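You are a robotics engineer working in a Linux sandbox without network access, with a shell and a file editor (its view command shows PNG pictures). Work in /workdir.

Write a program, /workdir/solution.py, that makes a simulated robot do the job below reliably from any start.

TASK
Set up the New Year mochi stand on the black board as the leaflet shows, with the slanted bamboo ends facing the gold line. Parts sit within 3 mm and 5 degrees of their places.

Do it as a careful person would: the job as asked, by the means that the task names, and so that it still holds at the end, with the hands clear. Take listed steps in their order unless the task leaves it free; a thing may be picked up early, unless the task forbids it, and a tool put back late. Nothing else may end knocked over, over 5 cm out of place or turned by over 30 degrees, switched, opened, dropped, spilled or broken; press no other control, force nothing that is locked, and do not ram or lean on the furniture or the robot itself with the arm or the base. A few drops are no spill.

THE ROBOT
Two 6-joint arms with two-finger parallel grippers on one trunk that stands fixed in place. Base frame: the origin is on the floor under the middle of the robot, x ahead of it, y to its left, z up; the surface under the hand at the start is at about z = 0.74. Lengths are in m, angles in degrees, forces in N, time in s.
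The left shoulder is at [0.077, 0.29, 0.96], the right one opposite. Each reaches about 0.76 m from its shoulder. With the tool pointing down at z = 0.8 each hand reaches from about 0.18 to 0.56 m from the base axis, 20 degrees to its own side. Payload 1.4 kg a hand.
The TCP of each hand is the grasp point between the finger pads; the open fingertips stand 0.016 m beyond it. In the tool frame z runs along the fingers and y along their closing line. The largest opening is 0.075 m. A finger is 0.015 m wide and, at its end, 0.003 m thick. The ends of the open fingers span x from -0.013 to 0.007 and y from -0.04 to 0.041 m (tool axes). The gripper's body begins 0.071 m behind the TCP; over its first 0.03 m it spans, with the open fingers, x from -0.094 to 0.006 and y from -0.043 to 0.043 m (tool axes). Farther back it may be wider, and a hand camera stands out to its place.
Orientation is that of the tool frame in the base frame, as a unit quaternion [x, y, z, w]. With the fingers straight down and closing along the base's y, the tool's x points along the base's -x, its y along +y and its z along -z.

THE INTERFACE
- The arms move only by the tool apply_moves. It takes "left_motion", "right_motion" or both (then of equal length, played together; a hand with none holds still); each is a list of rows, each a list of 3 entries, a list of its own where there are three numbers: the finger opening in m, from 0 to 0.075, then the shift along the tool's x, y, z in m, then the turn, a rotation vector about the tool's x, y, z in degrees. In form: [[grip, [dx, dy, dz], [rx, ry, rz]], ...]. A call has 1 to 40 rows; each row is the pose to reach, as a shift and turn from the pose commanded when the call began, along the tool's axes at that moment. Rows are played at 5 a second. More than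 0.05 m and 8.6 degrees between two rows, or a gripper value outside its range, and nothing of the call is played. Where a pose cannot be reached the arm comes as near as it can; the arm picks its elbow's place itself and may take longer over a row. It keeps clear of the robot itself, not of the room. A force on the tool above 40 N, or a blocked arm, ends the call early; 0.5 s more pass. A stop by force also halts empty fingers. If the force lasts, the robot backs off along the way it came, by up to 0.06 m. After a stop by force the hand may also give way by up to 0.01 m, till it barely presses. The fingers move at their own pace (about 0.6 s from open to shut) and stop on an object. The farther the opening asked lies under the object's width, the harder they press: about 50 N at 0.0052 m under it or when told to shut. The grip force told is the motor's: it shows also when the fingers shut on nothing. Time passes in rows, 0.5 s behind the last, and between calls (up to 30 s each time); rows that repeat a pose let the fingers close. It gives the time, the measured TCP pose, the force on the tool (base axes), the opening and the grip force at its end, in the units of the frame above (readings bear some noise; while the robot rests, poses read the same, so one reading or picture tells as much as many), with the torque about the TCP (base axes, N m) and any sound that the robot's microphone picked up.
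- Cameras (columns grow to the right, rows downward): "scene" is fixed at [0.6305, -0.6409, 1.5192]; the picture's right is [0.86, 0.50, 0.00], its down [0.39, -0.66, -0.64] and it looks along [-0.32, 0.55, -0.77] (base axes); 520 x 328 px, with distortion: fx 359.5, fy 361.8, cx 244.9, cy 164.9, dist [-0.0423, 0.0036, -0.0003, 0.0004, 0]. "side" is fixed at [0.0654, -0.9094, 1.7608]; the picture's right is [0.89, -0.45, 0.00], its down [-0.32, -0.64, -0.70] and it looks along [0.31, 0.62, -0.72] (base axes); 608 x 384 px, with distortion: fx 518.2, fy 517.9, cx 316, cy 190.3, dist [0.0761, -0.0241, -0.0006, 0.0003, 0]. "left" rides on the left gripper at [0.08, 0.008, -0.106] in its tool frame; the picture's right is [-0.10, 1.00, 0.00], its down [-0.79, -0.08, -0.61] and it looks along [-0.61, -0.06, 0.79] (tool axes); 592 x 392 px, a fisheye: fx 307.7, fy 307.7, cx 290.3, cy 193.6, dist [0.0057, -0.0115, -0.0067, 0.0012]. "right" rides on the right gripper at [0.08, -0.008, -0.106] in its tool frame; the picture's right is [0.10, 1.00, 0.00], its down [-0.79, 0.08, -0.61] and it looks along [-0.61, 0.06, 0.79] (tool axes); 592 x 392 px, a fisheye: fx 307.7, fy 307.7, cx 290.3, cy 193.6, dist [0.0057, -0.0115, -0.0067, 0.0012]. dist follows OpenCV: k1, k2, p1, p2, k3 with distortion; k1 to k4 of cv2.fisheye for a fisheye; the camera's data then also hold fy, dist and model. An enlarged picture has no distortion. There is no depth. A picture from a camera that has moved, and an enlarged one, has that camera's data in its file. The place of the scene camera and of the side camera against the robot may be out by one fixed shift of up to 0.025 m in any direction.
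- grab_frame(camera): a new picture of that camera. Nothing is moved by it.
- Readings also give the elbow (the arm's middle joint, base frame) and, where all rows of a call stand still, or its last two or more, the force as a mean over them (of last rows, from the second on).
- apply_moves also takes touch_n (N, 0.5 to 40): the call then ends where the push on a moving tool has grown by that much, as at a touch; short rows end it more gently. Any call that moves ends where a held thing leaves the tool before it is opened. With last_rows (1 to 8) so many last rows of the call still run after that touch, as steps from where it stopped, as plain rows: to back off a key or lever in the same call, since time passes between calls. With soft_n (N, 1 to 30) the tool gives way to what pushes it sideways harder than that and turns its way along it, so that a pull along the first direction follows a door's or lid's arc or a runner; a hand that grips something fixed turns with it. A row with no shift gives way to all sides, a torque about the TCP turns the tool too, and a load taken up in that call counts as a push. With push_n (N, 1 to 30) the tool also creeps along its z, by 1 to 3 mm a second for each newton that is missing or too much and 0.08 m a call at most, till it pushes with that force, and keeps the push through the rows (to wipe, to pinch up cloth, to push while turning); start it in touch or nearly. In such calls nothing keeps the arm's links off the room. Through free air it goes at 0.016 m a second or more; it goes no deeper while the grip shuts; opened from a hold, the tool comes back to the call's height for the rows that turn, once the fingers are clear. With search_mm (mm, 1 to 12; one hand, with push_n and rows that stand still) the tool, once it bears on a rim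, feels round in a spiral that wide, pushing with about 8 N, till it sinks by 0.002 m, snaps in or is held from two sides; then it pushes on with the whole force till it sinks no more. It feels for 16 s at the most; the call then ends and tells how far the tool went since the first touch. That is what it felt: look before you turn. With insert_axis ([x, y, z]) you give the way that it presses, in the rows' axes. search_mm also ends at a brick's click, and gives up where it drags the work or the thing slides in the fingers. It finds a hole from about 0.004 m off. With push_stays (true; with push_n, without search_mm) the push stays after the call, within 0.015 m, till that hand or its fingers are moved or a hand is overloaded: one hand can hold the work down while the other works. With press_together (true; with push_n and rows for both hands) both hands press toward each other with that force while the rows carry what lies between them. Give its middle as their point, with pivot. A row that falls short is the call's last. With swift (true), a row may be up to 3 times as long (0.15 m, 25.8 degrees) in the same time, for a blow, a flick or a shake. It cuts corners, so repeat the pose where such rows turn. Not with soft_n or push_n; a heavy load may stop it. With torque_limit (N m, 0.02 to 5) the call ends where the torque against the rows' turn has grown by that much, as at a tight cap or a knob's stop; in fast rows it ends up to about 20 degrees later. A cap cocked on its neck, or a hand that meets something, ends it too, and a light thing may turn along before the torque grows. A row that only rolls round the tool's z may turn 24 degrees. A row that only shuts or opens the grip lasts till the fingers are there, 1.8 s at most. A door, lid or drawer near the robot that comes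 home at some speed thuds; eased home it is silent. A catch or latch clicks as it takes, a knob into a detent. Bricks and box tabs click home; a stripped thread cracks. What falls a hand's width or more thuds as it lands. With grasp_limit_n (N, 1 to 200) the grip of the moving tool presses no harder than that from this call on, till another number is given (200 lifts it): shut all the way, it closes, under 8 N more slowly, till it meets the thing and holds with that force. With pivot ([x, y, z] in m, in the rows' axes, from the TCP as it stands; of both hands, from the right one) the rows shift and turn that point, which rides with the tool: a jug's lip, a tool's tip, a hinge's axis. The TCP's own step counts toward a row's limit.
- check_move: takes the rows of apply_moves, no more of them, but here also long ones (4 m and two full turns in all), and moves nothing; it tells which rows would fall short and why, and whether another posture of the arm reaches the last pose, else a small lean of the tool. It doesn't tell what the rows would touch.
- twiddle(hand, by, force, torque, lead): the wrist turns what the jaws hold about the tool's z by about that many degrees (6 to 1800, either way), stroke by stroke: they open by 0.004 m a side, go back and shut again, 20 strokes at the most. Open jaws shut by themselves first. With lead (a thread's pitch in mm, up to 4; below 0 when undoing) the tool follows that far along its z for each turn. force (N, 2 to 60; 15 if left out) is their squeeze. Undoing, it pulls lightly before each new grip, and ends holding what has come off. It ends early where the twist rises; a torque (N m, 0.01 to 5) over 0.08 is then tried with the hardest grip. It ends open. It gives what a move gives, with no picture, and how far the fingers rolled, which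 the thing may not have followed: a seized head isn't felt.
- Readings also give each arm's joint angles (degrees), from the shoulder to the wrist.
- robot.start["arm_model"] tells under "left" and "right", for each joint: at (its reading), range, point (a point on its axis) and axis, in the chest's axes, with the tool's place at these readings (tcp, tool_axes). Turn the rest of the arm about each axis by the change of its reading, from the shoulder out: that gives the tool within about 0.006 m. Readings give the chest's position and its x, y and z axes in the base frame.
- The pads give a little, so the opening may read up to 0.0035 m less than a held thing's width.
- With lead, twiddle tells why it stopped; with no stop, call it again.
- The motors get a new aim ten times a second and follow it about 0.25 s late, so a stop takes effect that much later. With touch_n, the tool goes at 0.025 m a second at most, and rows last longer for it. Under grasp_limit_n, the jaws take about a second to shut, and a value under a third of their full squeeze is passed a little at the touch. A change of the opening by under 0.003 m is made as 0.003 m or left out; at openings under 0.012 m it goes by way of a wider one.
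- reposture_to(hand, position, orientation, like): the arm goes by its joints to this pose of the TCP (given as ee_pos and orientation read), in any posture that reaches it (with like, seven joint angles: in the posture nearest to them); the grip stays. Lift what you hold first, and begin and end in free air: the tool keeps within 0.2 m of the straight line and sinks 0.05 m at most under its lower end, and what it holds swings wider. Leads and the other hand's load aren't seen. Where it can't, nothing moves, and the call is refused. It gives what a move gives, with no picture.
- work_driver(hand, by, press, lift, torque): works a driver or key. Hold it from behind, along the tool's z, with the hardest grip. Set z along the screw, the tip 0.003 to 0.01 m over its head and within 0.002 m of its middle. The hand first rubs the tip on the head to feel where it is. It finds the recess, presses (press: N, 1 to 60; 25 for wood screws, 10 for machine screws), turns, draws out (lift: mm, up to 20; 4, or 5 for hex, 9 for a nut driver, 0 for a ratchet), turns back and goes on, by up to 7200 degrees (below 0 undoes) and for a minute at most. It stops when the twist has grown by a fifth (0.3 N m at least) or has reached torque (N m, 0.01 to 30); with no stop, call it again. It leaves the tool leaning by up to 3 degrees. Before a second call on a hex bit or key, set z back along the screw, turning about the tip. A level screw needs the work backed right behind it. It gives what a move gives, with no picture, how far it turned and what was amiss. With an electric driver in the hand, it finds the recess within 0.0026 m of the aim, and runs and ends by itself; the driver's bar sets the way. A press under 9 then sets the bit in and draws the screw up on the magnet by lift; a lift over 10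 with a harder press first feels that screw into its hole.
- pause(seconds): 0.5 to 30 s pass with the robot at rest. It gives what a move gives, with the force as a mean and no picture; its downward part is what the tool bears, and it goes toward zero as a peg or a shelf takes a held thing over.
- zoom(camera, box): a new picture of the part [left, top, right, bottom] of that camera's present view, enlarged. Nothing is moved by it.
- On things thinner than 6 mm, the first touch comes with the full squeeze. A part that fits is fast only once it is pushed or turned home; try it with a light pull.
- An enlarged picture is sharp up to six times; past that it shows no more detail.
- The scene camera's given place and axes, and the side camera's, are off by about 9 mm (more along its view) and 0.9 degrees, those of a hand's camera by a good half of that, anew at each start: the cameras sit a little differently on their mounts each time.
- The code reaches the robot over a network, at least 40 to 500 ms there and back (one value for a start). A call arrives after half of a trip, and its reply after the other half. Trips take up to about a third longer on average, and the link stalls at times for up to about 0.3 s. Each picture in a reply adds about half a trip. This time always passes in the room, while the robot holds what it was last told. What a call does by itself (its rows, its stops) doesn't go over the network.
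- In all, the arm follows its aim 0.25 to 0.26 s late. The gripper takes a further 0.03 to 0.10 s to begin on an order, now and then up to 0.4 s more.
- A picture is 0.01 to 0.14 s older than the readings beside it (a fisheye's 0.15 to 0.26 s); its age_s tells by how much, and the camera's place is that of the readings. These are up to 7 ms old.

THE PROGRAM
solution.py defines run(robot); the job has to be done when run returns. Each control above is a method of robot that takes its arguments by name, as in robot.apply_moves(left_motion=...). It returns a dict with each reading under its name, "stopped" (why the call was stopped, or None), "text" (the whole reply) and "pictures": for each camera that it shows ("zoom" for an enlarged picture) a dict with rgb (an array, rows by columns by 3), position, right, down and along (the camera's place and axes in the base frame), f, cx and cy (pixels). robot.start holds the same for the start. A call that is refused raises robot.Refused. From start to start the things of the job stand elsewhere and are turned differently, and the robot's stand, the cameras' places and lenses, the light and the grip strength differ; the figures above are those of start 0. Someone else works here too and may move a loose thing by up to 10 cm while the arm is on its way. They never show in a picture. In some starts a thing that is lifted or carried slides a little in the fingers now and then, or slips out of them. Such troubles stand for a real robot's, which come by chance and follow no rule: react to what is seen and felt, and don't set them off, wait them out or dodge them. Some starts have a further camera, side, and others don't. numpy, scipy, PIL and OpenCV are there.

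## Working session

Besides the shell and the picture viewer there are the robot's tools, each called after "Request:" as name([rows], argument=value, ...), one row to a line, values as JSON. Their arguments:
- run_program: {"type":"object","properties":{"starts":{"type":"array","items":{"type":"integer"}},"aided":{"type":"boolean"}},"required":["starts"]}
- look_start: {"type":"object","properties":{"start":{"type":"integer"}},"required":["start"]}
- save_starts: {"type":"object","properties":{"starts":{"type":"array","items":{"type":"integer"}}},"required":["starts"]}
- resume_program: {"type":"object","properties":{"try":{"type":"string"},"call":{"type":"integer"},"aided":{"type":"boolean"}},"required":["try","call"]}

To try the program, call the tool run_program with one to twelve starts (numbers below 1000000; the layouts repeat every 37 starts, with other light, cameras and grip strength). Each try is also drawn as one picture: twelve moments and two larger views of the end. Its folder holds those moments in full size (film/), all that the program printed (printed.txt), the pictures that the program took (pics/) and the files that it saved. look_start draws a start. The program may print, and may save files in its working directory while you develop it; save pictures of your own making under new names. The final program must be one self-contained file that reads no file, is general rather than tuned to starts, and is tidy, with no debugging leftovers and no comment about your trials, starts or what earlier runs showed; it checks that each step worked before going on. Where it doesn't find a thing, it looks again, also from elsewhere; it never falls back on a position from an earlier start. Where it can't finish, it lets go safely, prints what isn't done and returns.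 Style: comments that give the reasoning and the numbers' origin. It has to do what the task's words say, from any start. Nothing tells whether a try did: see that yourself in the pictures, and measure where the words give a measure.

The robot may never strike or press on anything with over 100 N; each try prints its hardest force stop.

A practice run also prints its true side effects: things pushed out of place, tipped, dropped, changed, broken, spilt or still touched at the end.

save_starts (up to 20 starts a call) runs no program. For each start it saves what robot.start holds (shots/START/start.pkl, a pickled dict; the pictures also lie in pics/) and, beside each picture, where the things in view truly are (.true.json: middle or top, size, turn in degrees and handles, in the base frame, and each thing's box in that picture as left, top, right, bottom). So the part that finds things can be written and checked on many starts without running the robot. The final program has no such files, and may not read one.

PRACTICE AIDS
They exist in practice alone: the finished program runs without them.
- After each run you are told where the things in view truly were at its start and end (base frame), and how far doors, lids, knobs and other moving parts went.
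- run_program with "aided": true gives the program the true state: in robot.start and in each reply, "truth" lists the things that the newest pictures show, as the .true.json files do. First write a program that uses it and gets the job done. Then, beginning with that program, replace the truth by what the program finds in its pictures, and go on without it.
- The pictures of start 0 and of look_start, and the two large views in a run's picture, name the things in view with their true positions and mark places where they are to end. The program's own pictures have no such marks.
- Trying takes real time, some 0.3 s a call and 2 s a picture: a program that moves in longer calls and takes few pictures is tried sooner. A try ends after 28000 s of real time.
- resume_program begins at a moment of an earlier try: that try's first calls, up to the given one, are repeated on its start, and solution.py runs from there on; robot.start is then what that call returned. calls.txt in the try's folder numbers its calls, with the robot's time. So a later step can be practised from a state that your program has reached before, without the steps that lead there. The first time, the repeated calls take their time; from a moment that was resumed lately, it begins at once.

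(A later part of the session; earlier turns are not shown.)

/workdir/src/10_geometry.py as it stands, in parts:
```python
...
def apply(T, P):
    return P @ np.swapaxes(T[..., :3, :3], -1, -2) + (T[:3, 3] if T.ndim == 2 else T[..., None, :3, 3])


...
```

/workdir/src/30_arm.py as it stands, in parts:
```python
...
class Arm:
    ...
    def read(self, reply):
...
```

```bash
cd /workdir && sed -n 1,70p src/40_vision.py && grep -n "squeeze" src/*.py && cat exp/hook.py && cat tmp/ed.py
```

```text
# ---------------------------------------------------------------- pictures, and fitting a shape's edges to them

# How the logarithm of (red, green, blue) changes from outside an edge to inside it. Ratios of
# colours don't change with the light, the exposure or the camera's colour cast.
LIGHT, DARK, RED, GREEN, WARM, COOL, PALE, ANY = range(8)
CONTRAST = np.array([[0.4, 0.4, 0.2], [-0.4, -0.4, -0.2], [1.2, -1.2, 0], [-1.5, 1.5, 0],
                     [1, 0, -1], [-1, 0, 1], [-0.4, 0, 1.1], [0, 0, 0]])
GAMMA = 1.7  # with this, blurred edges lie where they should


class View:
    """A picture with its lens, the camera's pose, and the things that may stand in the way."""

    def __init__(self, picture, camera, screens=()):
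        self.rgb = np.asarray(picture["rgb"])
        self.camera, self.screens = camera, list(screens)
        self.f = np.array([picture["f"], picture.get("fy", picture["f"])])
        self.centre = np.array([picture["cx"], picture["cy"]])
        self.dist = np.r_[picture.get("dist", []), np.zeros(5)][:5]
        self.fisheye = picture.get("model") == "fisheye"
        self.blurred = {0: (self.rgb.astype(np.float32) / 255) ** GAMMA}

    @property
    def eye(self):
        return self.camera[:3, 3]

    def distortion(self, r):
        k = self.dist
        return np.polyval([k[3], k[2], k[1], k[0], 1] if self.fisheye else [k[4], k[1], k[0], 1], np.minimum(r * r, 2))

    def project(self, P):
        C = (P - self.eye) @ self.camera[:3, :3]
        side = np.hypot(C[..., 0], C[..., 1]) + 1e-12
        r = np.arctan2(side, C[..., 2]) if self.fisheye else side / np.maximum(C[..., 2], 1e-4)
        return C[..., :2] * (r * self.distortion(r) / side)[..., None] * self.f + self.centre

    def rays(self, uv):
        xy = (uv - self.centre) / self.f
        r = seen = np.linalg.norm(xy, axis=-1, keepdims=True)
        for _ in range(6):
            r = seen / self.distortion(r)
        angle = r if self.fisheye else np.arctan(r)
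        return np.concatenate([unit(xy) * np.sin(angle), np.cos(angle)], -1) @ self.camera[:3, :3].T

    def on_level(self, uv, z):
        rays = self.rays(uv)
        return self.eye + rays * (z - self.eye[2]) / np.minimum(rays[..., 2:], -1e-3)

    def shows(self, P, ignore=None):
        """Which points lie in the picture (a fisheye's is a disc of 57 degrees) with nothing known before them."""
        uv, size = self.project(P), self.rgb.shape[1::-1]
        shown = np.all((uv > 3) & (uv < np.array(size) - 4), -1)
        shown &= unit(P - self.eye) @ self.camera[:3, 2] > np.cos(57 * DEG)
        for owner, T, solids, grow in self.screens:
            if owner is not ignore and shown.any():
                back = inv(T)
                for solid in solids:
                    shown[shown] = ~solid.hides(apply(back, self.eye), apply(back, P[shown]), grow)
        return shown

    def colours(self, uv, blur=0):
        """Linear colours at an array (rows, columns, 2) of pixels, from the picture blurred by 0, 1, 2, 4... pixels."""
        level = 0 if blur < 0.7 else 2 ** int(round(np.log2(max(blur, 1))))
        if level not in self.blurred:
            self.blurred[level] = cv2.GaussianBlur(self.blurred[0], None, level)
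        return cv2.remap(self.blurred[level], uv.astype(np.float32), None, cv2.INTER_LINEAR,
                         borderMode=cv2.BORDER_REPLICATE)

src/30_arm.py:45:        self.width, self.squeeze = reply[side + "_gripper_width"], reply[side + "_grasp_force"]
src/50_shapes.py:220:    def __init__(self, name, shape, patch, places, turns, sink, squeeze, grips, leans=(), spare=()):
src/50_shapes.py:222:        self.turns, self.sink, self.squeeze, self.free_shape = turns, sink * MM, squeeze, shape
src/90_job.py:224:    def close_softly(self, arm, width, squeeze):
src/90_job.py:229:            arm.set_grip(width + 5 * MM, grasp_limit_n=squeeze)
src/90_job.py:233:            if arm.squeeze < 1:
src/90_job.py:243:            self.close_softly(arm, move.width, part.squeeze)
src/90_job.py:245:            arm.set_grip(0, 10 if part.squeeze < 8 else 3, grasp_limit_n=part.squeeze)  # under 8 N they close slowly


import pickle, time, traceback
_L={'f':None,'r':None,'views':[], 'job':None}
def _log(*a):
    _L['f'].write(' '.join(str(x) for x in a)+'\n'); _L['f'].flush()
def _v6(d): return '[%s | %s]'%(' '.join('%.1f'%(x/MM) for x in d[:3]),' '.join('%.1f'%(x/DEG) for x in d[3:]))
class _Logged:
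    def __init__(s,robot): s.r=robot; s.start=robot.start; s.Refused=robot.Refused; s.n=0; s.t=0; s.truth=None; s.f=open('calls_text.txt','w')
    def __getattr__(s,name):
        def call(**kw):
            s.n+=1; r=getattr(s.r,name)(**kw); s.t=r.get('time_s',s.t); s.last=r
            if r.get('pictures') and name=='grab_frame': s.truth=r.get('truth')
            s.f.write(f'--- {s.n} {name} '+' '.join(f'{k}={len(v)} rows, last {np.round(np.r_[v[-1][0],v[-1][1],v[-1][2]],4).tolist()}' if k.endswith('motion') else f'{k}={v}' for k,v in kw.items())+'\n'+r['text']+'\n'); s.f.flush()
            if r.get('stopped'): _log('   !! stopped',s.n,r['stopped'])
            for l in r['text'].split('\n'):
                if 'sound' in l.lower() or 'hear' in l.lower() or 'short by' in l: _log('   !!',s.n,l[:200])
            return r
        return call
_TN={'pedestal':('wooden pedestal',0),'dish':('offering dish',0),'large mochi':('large round mochi',0),'small mochi':('small round mochi',0),'orange':('little orange',90),'fan':('paper fan',90),'posy':('bamboo posy',90)}
def _truth(part,T):
    """estimate minus truth, both relative to the board"""
    tr=_L['r'].truth; sc=_L['job'].scene
    if not tr or part.name not in _TN: return ''
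    for t in tr:
        if t['name']=='lacquer board': _L['B']=standing(t['centre'][0]-.006,t['centre'][1],.762,(t['yaw']+90)*DEG)
    c=[t for t in tr if t['name']==_TN[part.name][0]]
    if not c or 'B' not in _L: return ''
    E=_L['B']@inv(sc.board.pose)@T; mid=apply(E,np.array([0,0,part.box[:,2].max()/2]))
    t=min(c,key=lambda t:np.linalg.norm(np.array(t['centre'])-mid))
    return 'est-truth %.1f %.1f z%.1f yaw %.1f lean %.1f/%s'%(*((mid-t['centre'])[:2]/MM),(E[2,3]-t['foot_top_z'][0])/MM,wrap(yaw_of(E)-(t['yaw']+_TN[part.name][1])*DEG,2*np.pi/part.turns)/DEG if part.turns<5 else 0,lean_of(E)/DEG,t.get('tilt'))
def _wrap(cls,name,before=None,after=None):
    if not hasattr(cls,name): return
    old=getattr(cls,name)
    def new(self,*a,**k):
        if before: before(self,*a,**k)
        r=old(self,*a,**k)
        if after: after(r,self,*a,**k)
        return r
    setattr(cls,name,new)
def _at(): return '@%d t%.0f'%(_L['r'].n,_L['r'].t)
_fit0=fit
def fit(views,shape,T,spread,*a):
    f=_fit0(views,shape,T,spread,*a); _L['fit']=f; _L['guess']=T; return f
def _keep(view):
    sc=_L['job'].scene
    _L['views'].append(dict(n=_L['r'].n,side=view.arm.side,pic={k:v for k,v in list(_L['r'].last['pictures'].values())[0].items()},q=view.q,lag=view.lag,opening=view.opening,camera=view.camera,tool=view.tool(),errors=view.arm.errors.copy(),drift=view.arm.drift,
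        poses=[t.pose for t in (sc.board,sc.leaflet,sc.holder,*sc.parts)],other=(view.arm.other.q,view.arm.other.aim,view.arm.other.width,view.arm.other.errors.copy()),truth=_L['r'].truth,hold=view.arm.hold if view.arm.load else None))
_wrap(Eyes,'whole',after=lambda r,s,*a,**k:_keep(r)); _wrap(Eyes,'close_up',after=lambda r,s,*a,**k:_keep(r))
_wrap(Eyes,'calibrate',after=lambda r,s,v:_log('calibrated',r,[len(x) for x in s.calibration.records.values()],len(s.calibration.tips),_at()))
_wrap(Eyes,'find',after=lambda r,s,p,v,*a,**k:_log('  find',p.name,len(v),'none' if r is None else 'q%.2f n%d (%.3f %.3f %.0f) %s'%(r.quality,r.count,*r.pose[:2,3],yaw_of(r.pose)/DEG,_truth(p,r.pose))))
_wrap(Eyes,'see_board',after=lambda r,s,v:_log('  board',r,'q%.2f n%d'%(_L['fit'].quality,_L['fit'].count),'seen',_v6(offset(_L['fit'].pose,_L['guess'])),'drift',_v6(offset(v.arm.drift@s.scene.board.pose,s.scene.board.pose))))
_wrap(Eyes,'measure',after=lambda r,s,p,*a,**k:_log('  measure',p.name,_at(),'q%.2f n%d'%(_L['fit'].quality,_L['fit'].count),'NONE' if r is None else _v6(offset(r,p.pose))+' '+_truth(p,r)))
def _plan(m,s,p,*a,**k):
    d=lambda T:'%d/%d'%(lean_of(-T)/DEG,m.arm.room(m.arm.joints_for(T))/DEG)
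    _log('PLAN',p.name,_at(),m.arm.side,'cost %.1f'%m.cost,d(p.pose@m.grip),'held' if s.hand_with(p) else '','>',d(m.goal@m.grip),'goal',np.round((inv(s.board.pose)@m.goal)[:3,3]/MM).tolist(),'handover' if m.taker else '')
_wrap(Scene,'plan',after=_plan)
_wrap(Arm,'approach',after=lambda r,s,T,*a,**k:_log('  approach',_at(),_v6(offset(s.tool(),T))))
_wrap(Arm,'nudge',after=lambda r,s,g,p,t:_log('  nudge',_v6(offset(s.tool()@pose(p=p),g@pose(p=p)))))
_wrap(Arm,'set_grip',after=lambda r,s,o,*a,**k:_log('  grip',_at(),'%.1f -> %.1f mm %.1f N'%(o/MM,s.width/MM,s.squeeze)))
_wrap(Scene,'misplacement',after=lambda r,s,p,*a:_log('  MISPLACED',p.name,'%.2f'%r))
_wrap(Arm,'feels_load',after=lambda r,s:r or _log('  feels',r,'%.1f mm %.1f N'%(s.width/MM,s.squeeze)))
_wrap(Job,'watch',after=lambda r,s,a,p:_log('  watch',_at(),a.side,'face %.2f'%abs(unit(apply(p.pose,p.middle)-(a.tool()@a.seat())[:3,3])@p.pose[:3,0])))
_wrap(Job,'release',before=lambda s,a,T=None:T is not None and _log('  SEATED',_v6(offset(a.tool()@a.hold,T))))
_wrap(Job,'steady_fan',before=lambda s:_log('NOTE steady'))
_L['moves']=[]
def _f0(s,path,*a,**k): _L['m']=dict(n=_L['r'].n,side=s.side,q0=s.q.copy(),at0=s.joints(),aim0=s.aim.copy(),way0=s.way.copy(),path=np.array(path),errors=s.errors.copy(),by=traceback.extract_stack(limit=3)[0].name,load=s.load and s.load.name)
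def _f1(r,s,path,*a,**k): _L['moves'].append(dict(_L['m'],q1=s.q.copy(),at1=s.joints(),aim1=s.aim.copy(),way1=s.way.copy(),stopped=r))
_wrap(Arm,'follow',_f0,_f1)
_wrap(Job,'__init__',after=lambda r,s,robot:_L.update(job=s))
_T0=Trouble.__init__
def _T(self,*a): _log('TROUBLE',_at(),*a); _T0(self,*a)
Trouble.__init__=_T
_run0=run
def run(robot):
    _L['f']=open('log.txt','w'); _L['r']=_Logged(robot)
    try: _run0(_L['r'])
    except Exception: _log(traceback.format_exc()); print('EXC',traceback.format_exc().split('\n')[-2][-70:])
    _log('END',_at(),'cpu %.0f'%time.process_time())
    pickle.dump((_L['views'],{k:v for k,v in robot.start.items() if k!='pictures'}),open('views.pkl','wb')); pickle.dump(_L['moves'],open('moves.pkl','wb'))
def _snap():
    j=_L['job']; sc=j.scene
    S=dict(n=_L['r'].n,arms=[{k:(sc.parts.index(v) if k=='load' and v is not None else v) for k,v in a.__dict__.items() if k not in('robot','kin','other')} for a in j.arms],
           things=[{k:v for k,v in t.__dict__.items() if k in('pose','lost','done','tries','doubts','care','miss')} for t in (sc.board,sc.leaflet,sc.holder,*sc.parts)])
    _L.setdefault('snaps',[]).append(pickle.loads(pickle.dumps(S))); pickle.dump(_L['snaps'],open('snaps.pkl','wb'))
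_wrap(Scene,'plan',before=lambda *a,**k:_snap()); _wrap(Job,'watch',before=lambda *a,**k:_snap())
_T1=Trouble.__init__
def _T2(self,*a): _snap(); _T1(self,*a)
Trouble.__init__=_T2
def _foot(s):
    sc=_L['job'].scene; return _v6(min((offset(s.tool()@s.hold,T) for T in sc.board.pose@s.load.places),key=lambda d:np.linalg.norm(d*(1,1,1,.1,.1,.1))))
_wrap(Arm,'stir',after=lambda r,s,T:_log('  stir',_at(),_foot(s)))
_wrap(Arm,'press',before=lambda s,T,d:d==0 and _log('  over',_foot(s)),after=lambda r,s,T,d:_log('  press',_at(),_foot(s)))
_wrap(Arm,'read',after=lambda r,s,reply:setattr(s,'squeeze',reply[s.side+'_grasp_force']))
_wrap(Job,'inspect',before=lambda s:_log('INSPECT',_at()))
def _peek(r,s,o,*a,**k):
    sc=_L['job'].scene
    if sc.fan.pose is not None and sc.due() is sc.fan and sc.on_board(sc.fan) and o>0:
        t=[t for t in _L['r'].grab_frame(camera=s.other.side).get('truth') or [] if t['name']=='paper fan']
        _log('  PEEK fan tilt',t and (t[0]['tilt'],t[0]['centre']))
_wrap(Arm,'follow_load',after=lambda r,s,**k:_log('  await',_at(),'%.1f mm %.1f N'%(s.width/MM,s.squeeze)))
def sub(f,a,b):
    f=f if f.startswith('/') else '/workdir/'+f if f.startswith(('exp','tmp')) else '/workdir/src/'+f
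    s=open(f).read(); assert s.count(a)==1,(f,a,s.count(a)); open(f,'w').write(s.replace(a,b))
```

```bash
cd /workdir && sed -n 205,287p src/50_shapes.py; diff bak/src_ctx16/90_job.py src/90_job.py; diff bak/src_ctx16/30_arm.py src/30_arm.py; cat tmp/sim.py; ls exp; ls runs | tail -12
```

```text
class Thing:
    def __init__(self, name, shape, patch=None):
        self.name, self.shape, self.patch, self.pose = name, shape, patch, None
        self.box = np.array(list(itertools.product(*zip(shape.corners.min(0), shape.corners.max(0)))))
        points = np.vstack([solid.surface(8 * MM) for solid in shape.solids])
        self.points = points[np.unique(np.floor(points / (8 * MM)), axis=0, return_index=True)[1]]


class Part(Thing):
    """A part of the stand. Places: its foot on the board (mm). Turns: how many headings look the same.
    Sink: how deep it goes into or over what carries it (mm). Squeeze: the grip's limit (N).
    Leans: how it can lie after a fall (degrees); the spare grips are for that."""

    def __init__(self, name, shape, patch, places, turns, sink, squeeze, grips, leans=(), spare=()):
        super().__init__(name, shape, patch)
        self.turns, self.sink, self.squeeze, self.free_shape = turns, sink * MM, squeeze, shape
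        self.places = np.array([standing(*MM * np.array(place), k * 2 * np.pi / turns)
                                for place in places for k in range(turns)])
        tools, widths = map(np.array, zip(*grips, *spare))
        hands = apply(tools, HAND_POINTS + HAND_SIDES * opening_for(MM * widths)[:, None, None] / 2)
        clear = distances(hands, HAND_ROOM, [(np.eye(4), shape.solids)])[:, 1] > 0
        clear &= PALM[0].distance(apply(inv(tools), shape.corners)).min(1) > 8 * MM
        self.grips, self.widths = tools[clear], MM * widths[clear]
        # What speaks against each grip, for each arm; it grows when a move with that grip fails.
        self.doubts = np.array([[0.0] * len(grips) + [2.0] * len(spare)] * 2)[:, clear]
        self.middle = self.box.mean(0) * UP
        self.leans, self.soft = leans, "mochi" in name
        self.done, self.lost = False, False
        self.care = 1  # the share of its usual room that the hand keeps when it takes or leaves this part
        self.tries, self.miss = 0, np.inf  # how often it was put in its place, and its last misplacement there

    def allowance(self):
        """The misplacement that is put up with, as a share of the 3 mm and 5 degrees allowed. A third is left
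        for the error of measuring; after five tries that margin is given up, after eight the trying."""
        return 0.67 if self.tries < 6 else 1 if self.tries < 9 else 3

    def doubt(self, arm, grip):
        apart = offset(self.grips, grip) / ([15 * MM] * 3 + [25 * DEG] * 3)
        self.doubts[int(arm.side == "right")] += np.exp(-np.sum(apart ** 2, 1))

    def alike(self, T, other):
        """Of the poses that look like T, the one whose heading is nearest to another pose's."""
        turned = yaw_of(inv(T) @ other)
        return T @ standing(0, 0, 0, turned - (0 if self.turns > 4 else wrap(turned, 2 * np.pi / self.turns)))

    def resting(self, R):
        """The poses in which the part, turned by a stack of rotations, rests on level 0, its patch over the origin."""
        lowest = (R[..., 2, :] @ self.shape.corners.T).min(-1)
        return pose(R, -R[..., 2] * (1, 1, 0) * self.patch.height * MM - lowest[..., None] * UP)

    def rests(self, lean):
        """The ways to rest with this lean, 30 degrees apart: rolled so that it lies lowest, and in any heading."""
        rolls = self.resting(turn(1, lean * DEG) @ turn(2, np.arange(0, 360 // self.turns, 30) * DEG))
        rolls = rolls[rolls[:, 2, 3] < rolls[:, 2, 3].min() + 1.5 * MM]
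        return (pose(turn(2, np.arange(0, 360 if lean else 1, 30) * DEG))[:, None] @ rolls).reshape(-1, 4, 4)

    def tumbled(self, T):
        """All the ways to rest with the middle where it is at T."""
        rests = np.vstack([self.rests(lean) for lean in (0, *self.leans)])
        return shifted(rests, ((T - rests) @ pose(p=self.middle))[:, :3, 3])


def parts_in_order():
    """The parts in the leaflet's order. Soft food keeps a dent from 7 N on, and the grip passes a low limit a little.
    A hand that leans over 30 degrees loses sight of the pedestal's rim, so those grips are spare ones."""
    return [Part("pedestal", pedestal_shape(), Patch(IS_DARK, 30, (900, 7000)), [(0, 0, 0)], 4, 10, 25,
                 round_grips(56, 28, 14, 10, range(0, 360, 90), range(-20, 31, 10)), [90],
                 round_grips(56, 24, 10, 0, range(0, 360, 90), (40, 50, 60, 88, 110, -70)) + pedestal_wall_grips()),
            Part("dish", dish_shape(), Patch(IS_WHITE, 13, (700, 4000)), [(0, 0, 40.5)], 4, 8, 50, dish_grips()),
            Part("large mochi", mochi_shape(29, 23), Patch(IS_WHITE, 12, (900, 3500)), [(0, 0, 52.5)], 20, 0, 2.5,
                 round_grips(57, 10, 7, 3.5, range(0, 360, 18))),
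            Part("small mochi", mochi_shape(22, 19), Patch(IS_WHITE, 10, (500, 2200)), [(0, 0, 75.8)], 20, 0, 2.5,
                 round_grips(43, 8, 6, 3, range(0, 360, 18))),
            Part("orange", orange_shape(), Patch(IS_ORANGE, 11, (200, 1500)), [(0, 0, 93.6)], 1, 0, 3,
                 round_grips(30, 13, 7, 4, range(18, 378, 36)),
                 [60, 90, 113], round_grips(30, 13, 7, 4, range(0, 360, 30), (65, 88, 125, -70, -100))),
            Part("fan", fan_shape(), Patch(IS_RED, 122, (700, 5500)), [(66, 0, -16.2)], 1, 17, 50,
                 fan_grips(), [90], flat_fan_grips()),
            *(Part("posy", posy_shape(), Patch(IS_GREEN, 52, (300, 2500)), [(0, 98, -6.3), (0, -98, -6.3)], 1, 7, 25,
                   round_grips(36, 19, 8, 10, range(0, 360, 15), range(10, 61, 10)),
                   [90], round_grips(36, 19, 8, 10, range(0, 360, 20), (88, 110, -70))) for _ in range(2))]
139,141c139,142
<         """Brings a free hand's camera before a part, and before the face of the fan, whose own hand sees it edge-on."""
<         points = apply(part.pose, part.points[::len(part.points) // 24 + 1])
<         facing = 3 * part.pose[:3, 0] * (part is self.scene.fan)
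---
>         """Brings a free hand's camera before a part: before the face of the fan, whose own hand sees it edge-on,
>         and for any other held part across its own hand's line of sight."""
>         points, hand = apply(part.pose, part.points[::len(part.points) // 24 + 1]), self.scene.hand_with(part)
>         facing = 3 * (part.pose[:3, 0] if part is self.scene.fan else hand.tool()[:3, 1] if hand else np.zeros(3))
225c226,227
<         so they are sent only as far as makes 3.5 N. Then they get the lowest limit, which keeps them where they are."""
---
>         so they are sent only 4 mm in, and a step farther if that makes less than the 1 N that carries it safely.
>         Then they get the lowest limit, which keeps them where they are."""
230,231c232,235
<             arm.set_grip(width - 7 * MM, 10)
<             if arm.width < width - 2.5 * MM:
---
>             arm.set_grip(width - 4 * MM, 10)
>             if arm.squeeze < 1:
>                 arm.set_grip(width - 7 * MM, 6)
>             if arm.width < width - 2 * MM:
294,295c298,300
<             watchers = [arm]
<             if part is self.scene.fan or not self.see_load(arm, watchers):
---
>             # One camera can be 4 mm wrong about the distance of a round part, and no mouth guides that into its place.
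>             watchers, unguided = [arm], not part.sink and self.scene.on_board(part)
>             if part is self.scene.fan or unguided or not self.see_load(arm, watchers):
45c45
<         self.width = reply[side + "_gripper_width"]
---
>         self.width, self.squeeze = reply[side + "_gripper_width"], reply[side + "_grasp_force"]
# the whole job with perfect arms and eyes: tests plans and ways
from q4 import *
def dry(n,jit=0,seed=0,prep=None):
    job=Job(Stub(load_start(n))); sc=job.scene; fill(sc,layout(n)); out=[]; rng=np.random.default_rng(seed)
    if sc.leaflet.pose is None: sc.leaflet.pose=standing(sc.board.pose[0,3]+.25,sc.board.pose[1,3]+(.07 if n in(16,18) else -.03),.74)
    if sc.holder.pose is None: job.note(sc.fan,sc.fan.pose)
    if jit:
        for p in rng.choice(sc.parts,jit,replace=False):
            if p is sc.fan: continue
            for _ in range(50):
                a=rng.uniform(0,7); T=shifted(p.pose,rng.uniform(.03,.1)*np.array([np.cos(a),np.sin(a),0]))@standing(0,0,0,rng.uniform(-.5,.5))
                if distances(apply(T,p.points),0,sc.bodies([p]))[1:].min()>.015 and .3<T[0,3]<.69: p.pose=T; break
    if prep: out.append(prep(job,rng))
    lim={('fore','fore'):150,('fore','wrist'):135,('fore','roll'):125,('wrist','wrist'):118,('roll','wrist'):112,('fing','fore'):58,('fore','palm'):65,('fing','upper'):135,('palm','upper'):135,('cam','upper'):110,('fing','wrist'):52,('palm','wrist'):45,('cam','fore'):50,('cam','wrist'):30}
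    tt=[0]
    def mk(a):
        a.errors=np.zeros(30)
        def follow(path,rest=0):
            if a.room(np.asarray(path)).min() < -3 * DEG: raise Trouble('reach')
            o=a.other; tt[0]+=.2*(len(path)+rest)+.5
            if not near(o.tool(),lookout(o,*PARK),30,30):
                for q in np.asarray(path)[::-3]:
                    P=pairs(*((q,o.q,a.grip,o.grip) if a is job.arms[0] else (o.q,q,o.grip,a.grip)))
                    bad=[(k,round(P[k]/MM)) for k in lim if P[k]<lim[k]*MM]
                    if bad: out.append('GUARD%s'%bad); break
            a.q=a.aim=np.array(path[-1]); a.width=a.grip if a.load is None else a.width
        def set_grip(o,rows=2,**k):
            a.grip=o; a.width=max(o,getattr(job,"w",0)) if (o==0 or job.closing) else o; a.squeeze=3 if a.width>o else 0
        a.relax=lambda:None; job.closing=False; a.follow=follow; a.set_grip=set_grip; a.astray=False; a.q=a.aim=a.joints_for(lookout(a,*PARK))
    for a in job.arms: mk(a)
    job.survey=lambda:None
    job.eyes.whole=job.eyes.see_board=lambda *a:None; job.eyes.measure=lambda p,*a:p.pose
    r0=job.recover
    def recover(t): out.append('TROUBLE %s'%t); r0(t)
    job.recover=recover
    def look(arms,part,*a,**k):
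        sc.things(); return part.pose
    job.look=look
    g0=job.grasp
    def grasp(part,move): job.w=move.width-(5 if 'mochi' in part.name else 1)*MM; job.closing=True; g0(part,move); job.closing=False
    job.grasp=grasp; job.seated=lambda *a:True
    p0=sc.plan
    def plan(p,*a,**k):
        m=p0(p,*a,**k); out.append('%s%s%s %.1f'%(p.name[:3],'H' if m.taker else '*' if m.goal[2,3]<.7405 else '',m.arm.side[0],m.cost)); return m
    sc.plan=plan
    w0=sc.way
    def way(a,g):
        r=w0(a,g)
        if r is not None and r[1]<TRAVEL_SPEED: out.append('tight')
        return r
    sc.way=way
    wa=job.watch
    def watch(a,p):
        wa(a,p); s=[apply(p.pose,p.middle)-(b.tool()@b.seat())[:3,3] for b in (a,a.other)]
        out.append('W%d/%d/%d'%(np.arccos(unit(s[0][:2])@unit(s[1][:2]))/DEG,np.arcsin(-unit(s[0])[2])/DEG,np.linalg.norm(s[0])/MM))
    job.watch=watch
    t0=time.time()
    try: out+=job.work()
    except Trouble as e: out.append('TROUBLE %s'%e)
    print(n,seed,'%.0fs/%.0fs'%(time.time()-t0,tt[0]),' | '.join(out),'OK' if all(p.done for p in sc.parts) else 'NOT DONE',flush=True)
    return job
if __name__=='__main__':
    for a in sys.argv[1:]: dry(*map(int,a.split(':')))
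base.py
d1.py
d2.py
e1.py
e2.py
e3.py
e4.py
e5.py
e6.py
g1.py
g5.py
g7.py
hook.py
log.py
model.py
probe.py
stack.py
vis.py
x1.py
x2.py
x3.py
x4.py
x5.py
x6.py
x7.py
x8.py
x9.py
047_start226
048_start226
049_start226
050_start223
050_start226
050_start229
050_start230
051_start226
052_start226
053_start226
054_start226
055_start226
```

```bash
cd /workdir && ls -t exp | head -3; cat exp/$(ls -t exp | head -1); for d in runs/055_*; do echo $d; cat $d/printed.txt | head -60; done
```

```text
d2.py
d1.py
stack.py
import numpy as np
from scipy.spatial.transform import Rotation as Ro
def run(robot):
    rng=np.random.default_rng(1); home=robot.start; last=[home]
    def T(r): return Ro.from_quat(r['right_orientation']),np.array(r['right_ee_pos'])
    def g(o,n=1,d=(0,0,0),rv=(0,0,0),**k):
        r=robot.apply_moves(right_motion=[[max(o,0)/1e3,list(map(float,d)),list(map(float,rv))]]*n,**k); last[0]=r
        return '%.1f/%.1f%s'%(r['right_gripper_width']*1e3,r['right_grasp_force'],'!'*bool(r['stopped']))
    R0,p0=T(home); at=[R0,p0]
    g(0,10,grasp_limit_n=1); g(57,2,grasp_limit_n=50)
    for i in range(N):
        if last[0]['stopped'] or stopped[0]: at=list(T(last[0]))
        R=Ro.from_rotvec([0,0,np.radians(rng.uniform(-9,9))])*R0; p=p0+R0.apply([0,rng.uniform(-.0025,.0025),0])
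        rv=(at[0].inv()*R).as_rotvec(degrees=True); rv*=min(1,8/np.linalg.norm(rv))
        g(57,2,at[0].inv().apply(p-at[1]),rv); at=[at[0]*Ro.from_rotvec(rv,degrees=True),p]
        g(48,2,grasp_limit_n=LIM); s=g(TARGET,10); stopped[0]='!' in s; print(s,end=' ')
        g(57,2,grasp_limit_n=50)
    print('\nz',last[0]['right_ee_pos'][2]-p0[2])
stopped=[False]
runs/055_start226
62.3/0.0 50.5/2.6 50.5/2.9 50.5/2.3 50.5/3.1 50.5/2.3 71.4/0.1 
61.6/0.0 50.2/3.1 50.2/2.4 50.2/2.8 71.4/0.1 
61.2/0.1 53.6/0.8 53.6/1.2 53.6/1.0 70.7/0.1 
60.4/0.1 52.8/1.3 52.8/1.4 52.8/1.3 52.8/1.2 52.8/1.4 71.1/0.1 
60.8/0.1 53.2/1.5 53.2/1.7 53.2/1.3 71.1/0.1 
61.2/0.1 53.6/1.7 53.6/1.5 53.6/1.5 71.4/0.2 
61.6/0.0 50.5/2.4 50.5/2.3 50.5/2.5 50.5/2.7 50.5/2.4 70.7/0.2 
60.8/0.0 52.8/1.1 52.8/1.6 52.8/1.5 71.1/0.1 
61.2/0.0 50.2/2.9 50.2/2.9 50.2/3.2 71.1/0.1 
```

```bash
cd /workdir && cat solution.py | tail -40; for d in runs/053_* runs/054_*; do echo $d; cat $d/printed.txt | head -30; done; head -60 runs/055_start226/calls.txt | tail -30
```

```text
import numpy as np
from scipy.spatial.transform import Rotation as Ro
def run(robot):
    def g(o,n=1,d=(0,0,0),**k):
        r=robot.apply_moves(right_motion=[[max(o,0)/1e3,[float(x)*min(1,(i+1)/max(n-2,1)) for x in d],[0,0,0]] for i in range(n)],**k)
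        print('%.1f/%.1f%s'%(r['right_gripper_width']*1e3,r['right_grasp_force'],'!'*bool(r['stopped'])),end=' ')
    up=Ro.from_quat(robot.start['right_orientation']).inv().apply([0,0,.03])
    for i in range(9):
        g(62,1,grasp_limit_n=1); g(0,10); g(0,4,grasp_limit_n=2); g(0,2)
        if i%3==0: g(0,5,up); g(0,6,-up)
        g(71,1,grasp_limit_n=50); print()
runs/053_start226
38.8/1.2! 39.1/0.1! 39.1/0.2! 38.4/0.3 37.6/0.9 37.2/1.6 37.6/1.1 38.0/0.7 38.0/0.9 38.4/0.6 38.4/0.2 37.6/1.8 37.2/1.0 38.4/1.3 37.6/0.8 37.2/1.4 38.4/0.9 36.9/1.5! 37.2/0.8 37.6/1.4 37.2/2.0! 37.6/1.3 37.2/0.9! 37.6/1.3 37.6/1.0 38.0/0.9 37.2/0.9 38.4/0.9 36.9/1.5! 37.2/0.6 37.6/0.8 37.2/1.1 37.6/1.4 37.2/1.3 37.6/1.5 39.5/0.2 
z 0.0007999999999999119
runs/054_start226
41.0/1.9 40.7/2.1 41.8/0.8 41.0/0.6 36.9/4.1 38.4/3.1 41.0/0.9 36.9/3.8 39.1/1.5 39.5/2.0 41.8/0.4 41.8/1.1 38.0/2.5 39.5/2.2 38.8/3.2 39.9/1.4 41.0/1.4 41.0/1.1 39.1/1.4 38.4/2.8 41.8/0.6 36.9/4.0 36.5/3.6 40.7/0.5 39.9/1.4 39.1/1.4 39.5/1.7 39.1/2.1 37.2/2.8 39.1/0.8 
z -0.0006000000000000449
31 77.2 s zoom
32 79.3 s apply_moves
33 79.6 s grab_frame
34 80.2 s zoom
35 84.0 s apply_moves
36 85.6 s apply_moves
37 87.3 s apply_moves
38 90.5 s apply_moves
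39 90.9 s grab_frame
40 91.5 s zoom
41 93.3 s apply_moves
42 94.8 s apply_moves
43 97.6 s apply_moves
44 98.0 s grab_frame
45 98.5 s zoom
46 104.4 s apply_moves
47 110.9 s apply_moves
48 111.2 s grab_frame
49 111.7 s zoom
50 116.0 s apply_moves
51 116.4 s grab_frame
52 116.9 s zoom
53 118.8 s apply_moves
54 121.0 s apply_moves
55 124.9 s apply_moves
56 125.2 s grab_frame
57 125.8 s zoom
58 128.0 s apply_moves
59 128.3 s grab_frame
60 128.9 s zoom
```

```bash
cd /workdir && for r in 054 055; do echo $r; wc -l runs/${r}_start226/calls.txt; ls runs/${r}_start226; awk '{print}' runs/${r}_start226/calls.txt | sed -n '1,3p'; done; grep -n "grip\|PLAN" runs/050_start226/log.txt | head -40; grep -n "grip\|PLAN" runs/042_start226/log.txt | head -40; python3 - <<'E'
for r,n in (('054',30*4+2),('055',9*5+6)):
    L=open(f'/workdir/runs/{r}_start226/calls.txt').read().strip().split('\n'); print(r,len(L),len(L)-n)
E
```

```text
054
296 runs/054_start226/calls.txt
calls.txt
film
film.png
printed.txt
solution.py
1 1.7 s reposture_to
2 6.2 s apply_moves
3 7.3 s reposture_to
055
130 runs/055_start226/calls.txt
calls.txt
film
film.png
printed.txt
solution.py
1 1.8 s reposture_to
2 6.3 s apply_moves
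3 7.4 s reposture_to
10:PLAN pedestal @20 t38 right cost 0.2 19/60  > 19/67 goal [0.0, 0.0, 0.0] 
14:  grip @27 t70 0.0 -> 55.5 mm 21.4 N
26:  grip @41 t94 70.0 -> 69.5 mm 0.0 N
30:PLAN dish @44 t97 left cost 0.2 30/67  > 29/44 goal [0.0, 0.0, 40.0] 
34:  grip @52 t118 0.0 -> 2.3 mm 54.0 N
48:  grip @69 t145 17.5 -> 17.5 mm 0.0 N
52:PLAN large mochi @72 t148 right cost 1.0 20/35  > 19/48 goal [-0.0, 0.0, 52.0] 
56:  grip @80 t170 62.0 -> 62.3 mm 0.0 N
58:  grip @81 t173 53.0 -> 52.1 mm 2.2 N
59:  grip @82 t174 47.1 -> 52.1 mm 1.9 N
68:  grip @92 t197 71.0 -> 71.1 mm 0.1 N
73:PLAN large mochi @97 t200 right cost 0.8 21/50  > 19/49 goal [-0.0, 0.0, 52.0] 
79:  grip @105 t220 62.0 -> 61.2 mm 0.1 N
80:  grip @106 t223 53.0 -> 53.2 mm 1.5 N
81:  grip @107 t225 48.2 -> 53.2 mm 1.7 N
100:  grip @129 t262 71.0 -> 71.4 mm 0.1 N
105:PLAN large mochi @134 t264 right cost 0.8 7/25  > 10/42 goal [-0.0, 0.0, 52.0] 
111:  grip @142 t286 62.0 -> 61.2 mm 0.1 N
113:  grip @143 t288 53.0 -> 53.2 mm 0.1 N
114:  grip @144 t290 50.0 -> 50.2 mm 2.0 N
115:  grip @145 t292 45.2 -> 50.2 mm 1.9 N
128:  grip @161 t318 71.0 -> 71.4 mm 0.1 N
133:PLAN small mochi @166 t320 right cost 0.7 19/50  > 19/56 goal [0.0, -0.0, 76.0] 
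137:  grip @174 t343 48.0 -> 47.1 mm 0.1 N
139:  grip @175 t345 39.0 -> 38.8 mm 0.2 N
141:  grip @176 t346 36.0 -> 35.0 mm 2.1 N
142:  grip @177 t347 30.0 -> 35.0 mm 2.5 N
157:  grip @195 t378 57.0 -> 57.0 mm 0.1 N
162:PLAN orange @200 t381 right cost 0.7 29/23  > 29/47 goal [0.0, -1.0, 94.0] 
166:  grip @208 t406 0.0 -> 28.9 mm 3.4 N
174:  grip @218 t429 44.0 -> 43.7 mm 0.0 N
10:PLAN pedestal @20 t38 right cost 0.2 19/60  > 19/67 goal [-0.0, 0.0, 0.0] 
14:  grip @27 t71 0.0 -> 55.5 mm 20.8 N
26:  grip @42 t95 70.0 -> 69.5 mm 0.1 N
30:PLAN dish @45 t98 left cost 0.2 30/67  > 29/44 goal [0.0, 0.0, 40.0] 
34:  grip @53 t119 0.0 -> 2.3 mm 54.1 N
46:  grip @68 t144 17.5 -> 17.5 mm 0.1 N
50:PLAN large mochi @71 t146 right cost 1.0 20/35  > 19/59 goal [-0.0, 0.0, 52.0] 
54:  grip @79 t169 62.0 -> 62.3 mm 0.0 N
56:  grip @80 t172 50.0 -> 50.2 mm 1.3 N
57:  grip @81 t173 45.2 -> 50.2 mm 0.2 N
66:  grip @91 t191 71.0 -> 71.4 mm 0.0 N
70:PLAN large mochi @94 t193 right cost 1.0 25/68  > 19/59 goal [-0.0, 0.0, 52.0] 
73:PLAN large mochi @97 t200 right cost 0.9 5/25  > 10/46 goal [-0.0, 0.0, 52.0] 
76:PLAN large mochi @100 t208 right cost 0.8 9/45  > 19/60 goal [-0.0, 0.0, 52.0] 
79:PLAN large mochi @103 t216 right cost 0.8 7/41  > 19/60 goal [-0.0, 0.0, 52.0] 
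82:PLAN large mochi @106 t222 right cost 0.8 15/50  > 19/60 goal [-0.0, 0.0, 52.0] 
88:  grip @113 t236 62.0 -> 61.2 mm 0.1 N
89:  grip @114 t240 50.0 -> 51.7 mm 1.9 N
90:  grip @115 t241 46.7 -> 51.7 mm 1.7 N
102:  grip @128 t264 71.0 -> 70.7 mm 0.0 N
106:PLAN large mochi @131 t266 right cost 0.8 16/56  > 19/60 goal [-0.0, 0.0, 52.0] 
114:  grip @140 t284 62.0 -> 61.6 mm 0.1 N
115:  grip @141 t287 50.0 -> 51.3 mm 1.1 N
116:  grip @142 t288 46.3 -> 51.3 mm 1.7 N
133:  grip @161 t319 71.0 -> 71.4 mm 0.0 N
137:PLAN large mochi @164 t322 right cost 0.8 14/44  > 19/60 goal [-0.0, 0.0, 52.0] 
143:  grip @171 t337 62.0 -> 61.2 mm 0.1 N
144:  grip @172 t340 50.0 -> 50.9 mm 2.2 N
145:  grip @173 t341 45.9 -> 50.9 mm 2.6 N
152:  grip @180 t354 71.0 -> 71.1 mm 0.0 N
156:PLAN small mochi @183 t357 right cost 0.7 19/50  > 19/58 goal [-1.0, -0.0, 76.0] 
160:  grip @190 t374 48.0 -> 46.7 mm 0.0 N
161:  grip @191 t377 36.0 -> 39.5 mm 2.2 N
162:  grip @192 t378 34.5 -> 39.5 mm 1.6 N
172:  grip @202 t396 57.0 -> 57.4 mm 0.0 N
176:PLAN small mochi @205 t399 right cost 0.3 20/57  > 19/58 goal [-1.0, -0.0, 76.0] 
182:  grip @212 t412 48.0 -> 47.5 mm 0.0 N
183:  grip @213 t416 36.0 -> 36.9 mm 2.2 N
184:  grip @214 t417 31.9 -> 36.9 mm 2.1 N
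194:  grip @224 t435 57.0 -> 57.0 mm 0.0 N
054 296 174
055 130 79
```

```bash
cd /workdir && cat > solution.py <<'E'
import numpy as np
from scipy.spatial.transform import Rotation as Ro
def run(robot):
    def g(o,n=1,d=(0,0,0),**k):
        r=robot.apply_moves(right_motion=[[max(o,0)/1e3,[float(x)*min(1,(i+1)/max(n-2,1)) for x in d],[0,0,0]] for i in range(n)],**k)
        print('%.1f/%.1f%s'%(r['right_gripper_width']*1e3,r['right_grasp_force'],'!'*bool(r['stopped'])),end=' '); return r['right_grasp_force']
    up=Ro.from_quat(robot.start['right_orientation']).inv().apply([0,0,.03])
    k=0
    for i in range(22):
        robot.apply_moves(right_motion=[[.048,[0,0,0],[0,0,0]]]*2,grasp_limit_n=1)
        if g(0,10)<1.2:
            k+=1
            if k%2: g(0,5,up); g(0,6,-up); print('L',end=' ')
            g(0,4,grasp_limit_n=2); g(0,4,grasp_limit_n=3); print()
        robot.apply_moves(right_motion=[[.057,[0,0,0],[0,0,0]]]*1,grasp_limit_n=50)
E
```

```text
(no output)
```

Request:
resume_program(try="050_start226", call=173)

```text
start 226: the program ran to its end; ended at 501 s after 82 calls; force stops 0; side effects: none; picture: runs/056_start226/film.png
truly, at the start (base frame, m): wooden pedestal middle [0.339, 0.121, 0.764], turned 131.0 degrees; offering dish middle [0.563, 0.184, 0.753], turned 42.0 degrees; large round mochi middle [0.378, -0.321, 0.751], turned -11.0 degrees; small round mochi middle [0.317, -0.033, 0.749], turned -17.0 degrees; little orange middle [0.487, -0.447, 0.752], turned -113.0 degrees; paper fan middle [0.486, -0.358, 0.827], turned -55.0 degrees; bamboo posy middle [0.436, 0.199, 0.791], turned 154.0 degrees; bamboo posy middle [0.36, -0.456, 0.791], turned -20.0 degrees; thumb nut middle [0.352, 0.535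, 0.749], turned 90.0 degrees; wooden pusher middle [0.442, 0.515, 0.768], turned 90.0 degrees; thumb nut middle [0.352, 0.615, 0.749], turned 90.0 degrees; wooden pusher middle [0.442, 0.6, 0.768], turned 90.0 degrees; lacquer board middle [0.458, -0.095, 0.756], turned -90.0 degrees; stone holder middle [0.487, -0.357, 0.757], turned -55.0 degrees; wooden pusher middle [0.522, 0.565, 0.768], turned 90.0 degrees; mochi stand leaflet middle [0.717, -0.127, 0.873], turned -95.0 degrees
truly, at the end (base frame, m): wooden pedestal middle [0.452, -0.095, 0.786], turned 90.0 degrees; offering dish middle [0.452, -0.095, 0.815], turned 0.0 degrees; large round mochi middle [0.452, -0.095, 0.825], turned 38.0 degrees; small round mochi middle [0.306, -0.029, 0.749], turned -17.0 degrees; little orange middle [0.487, -0.447, 0.752], turned -113.0 degrees; paper fan middle [0.486, -0.358, 0.827], turned -55.0 degrees; bamboo posy middle [0.436, 0.199, 0.791], turned 154.0 degrees; bamboo posy middle [0.36, -0.456, 0.791], turned -20.0 degrees; lacquer board middle [0.458, -0.095, 0.756], turned -90.0 degrees; thumb nut middle [0.352, 0.535, 0.749], turned 90.0 degrees; thumb nut middle [0.352, 0.615, 0.749], turned 90.0 degrees; wooden pusher middle [0.442, 0.515, 0.768], turned 90.0 degrees; wooden pusher middle [0.442, 0.6, 0.768], turned 90.0 degrees; stone holder middle [0.487, -0.357, 0.757], turned -55.0 degrees; wooden pusher middle [0.522, 0.565, 0.768], turned 90.0 degrees; mochi stand leaflet middle [0.717, -0.127, 0.873], turned -95.0 degrees
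39.5/2.2 39.1/2.8 39.5/1.3 39.1/2.1 41.4/0.7 41.4/1.2 41.4/1.0 L 35.7/5.0 35.7/4.5 
39.1/1.8 39.5/1.8 41.4/0.9 38.0/2.3 38.0/2.9 
41.0/0.6 41.0/0.7 41.0/1.1 L 36.5/3.7 36.5/4.0 
39.5/2.0 39.1/1.8 41.0/1.5 39.5/1.9 39.5/2.1 39.1/2.6 41.0/1.2 39.5/2.0 39.5/1.6 39.1/2.5 39.5/1.5 41.4/1.0 35.0/11.4 33.8/7.1 
40.7/1.1 40.7/1.2 40.7/0.3 L 35.7/4.4 35.7/4.9
```

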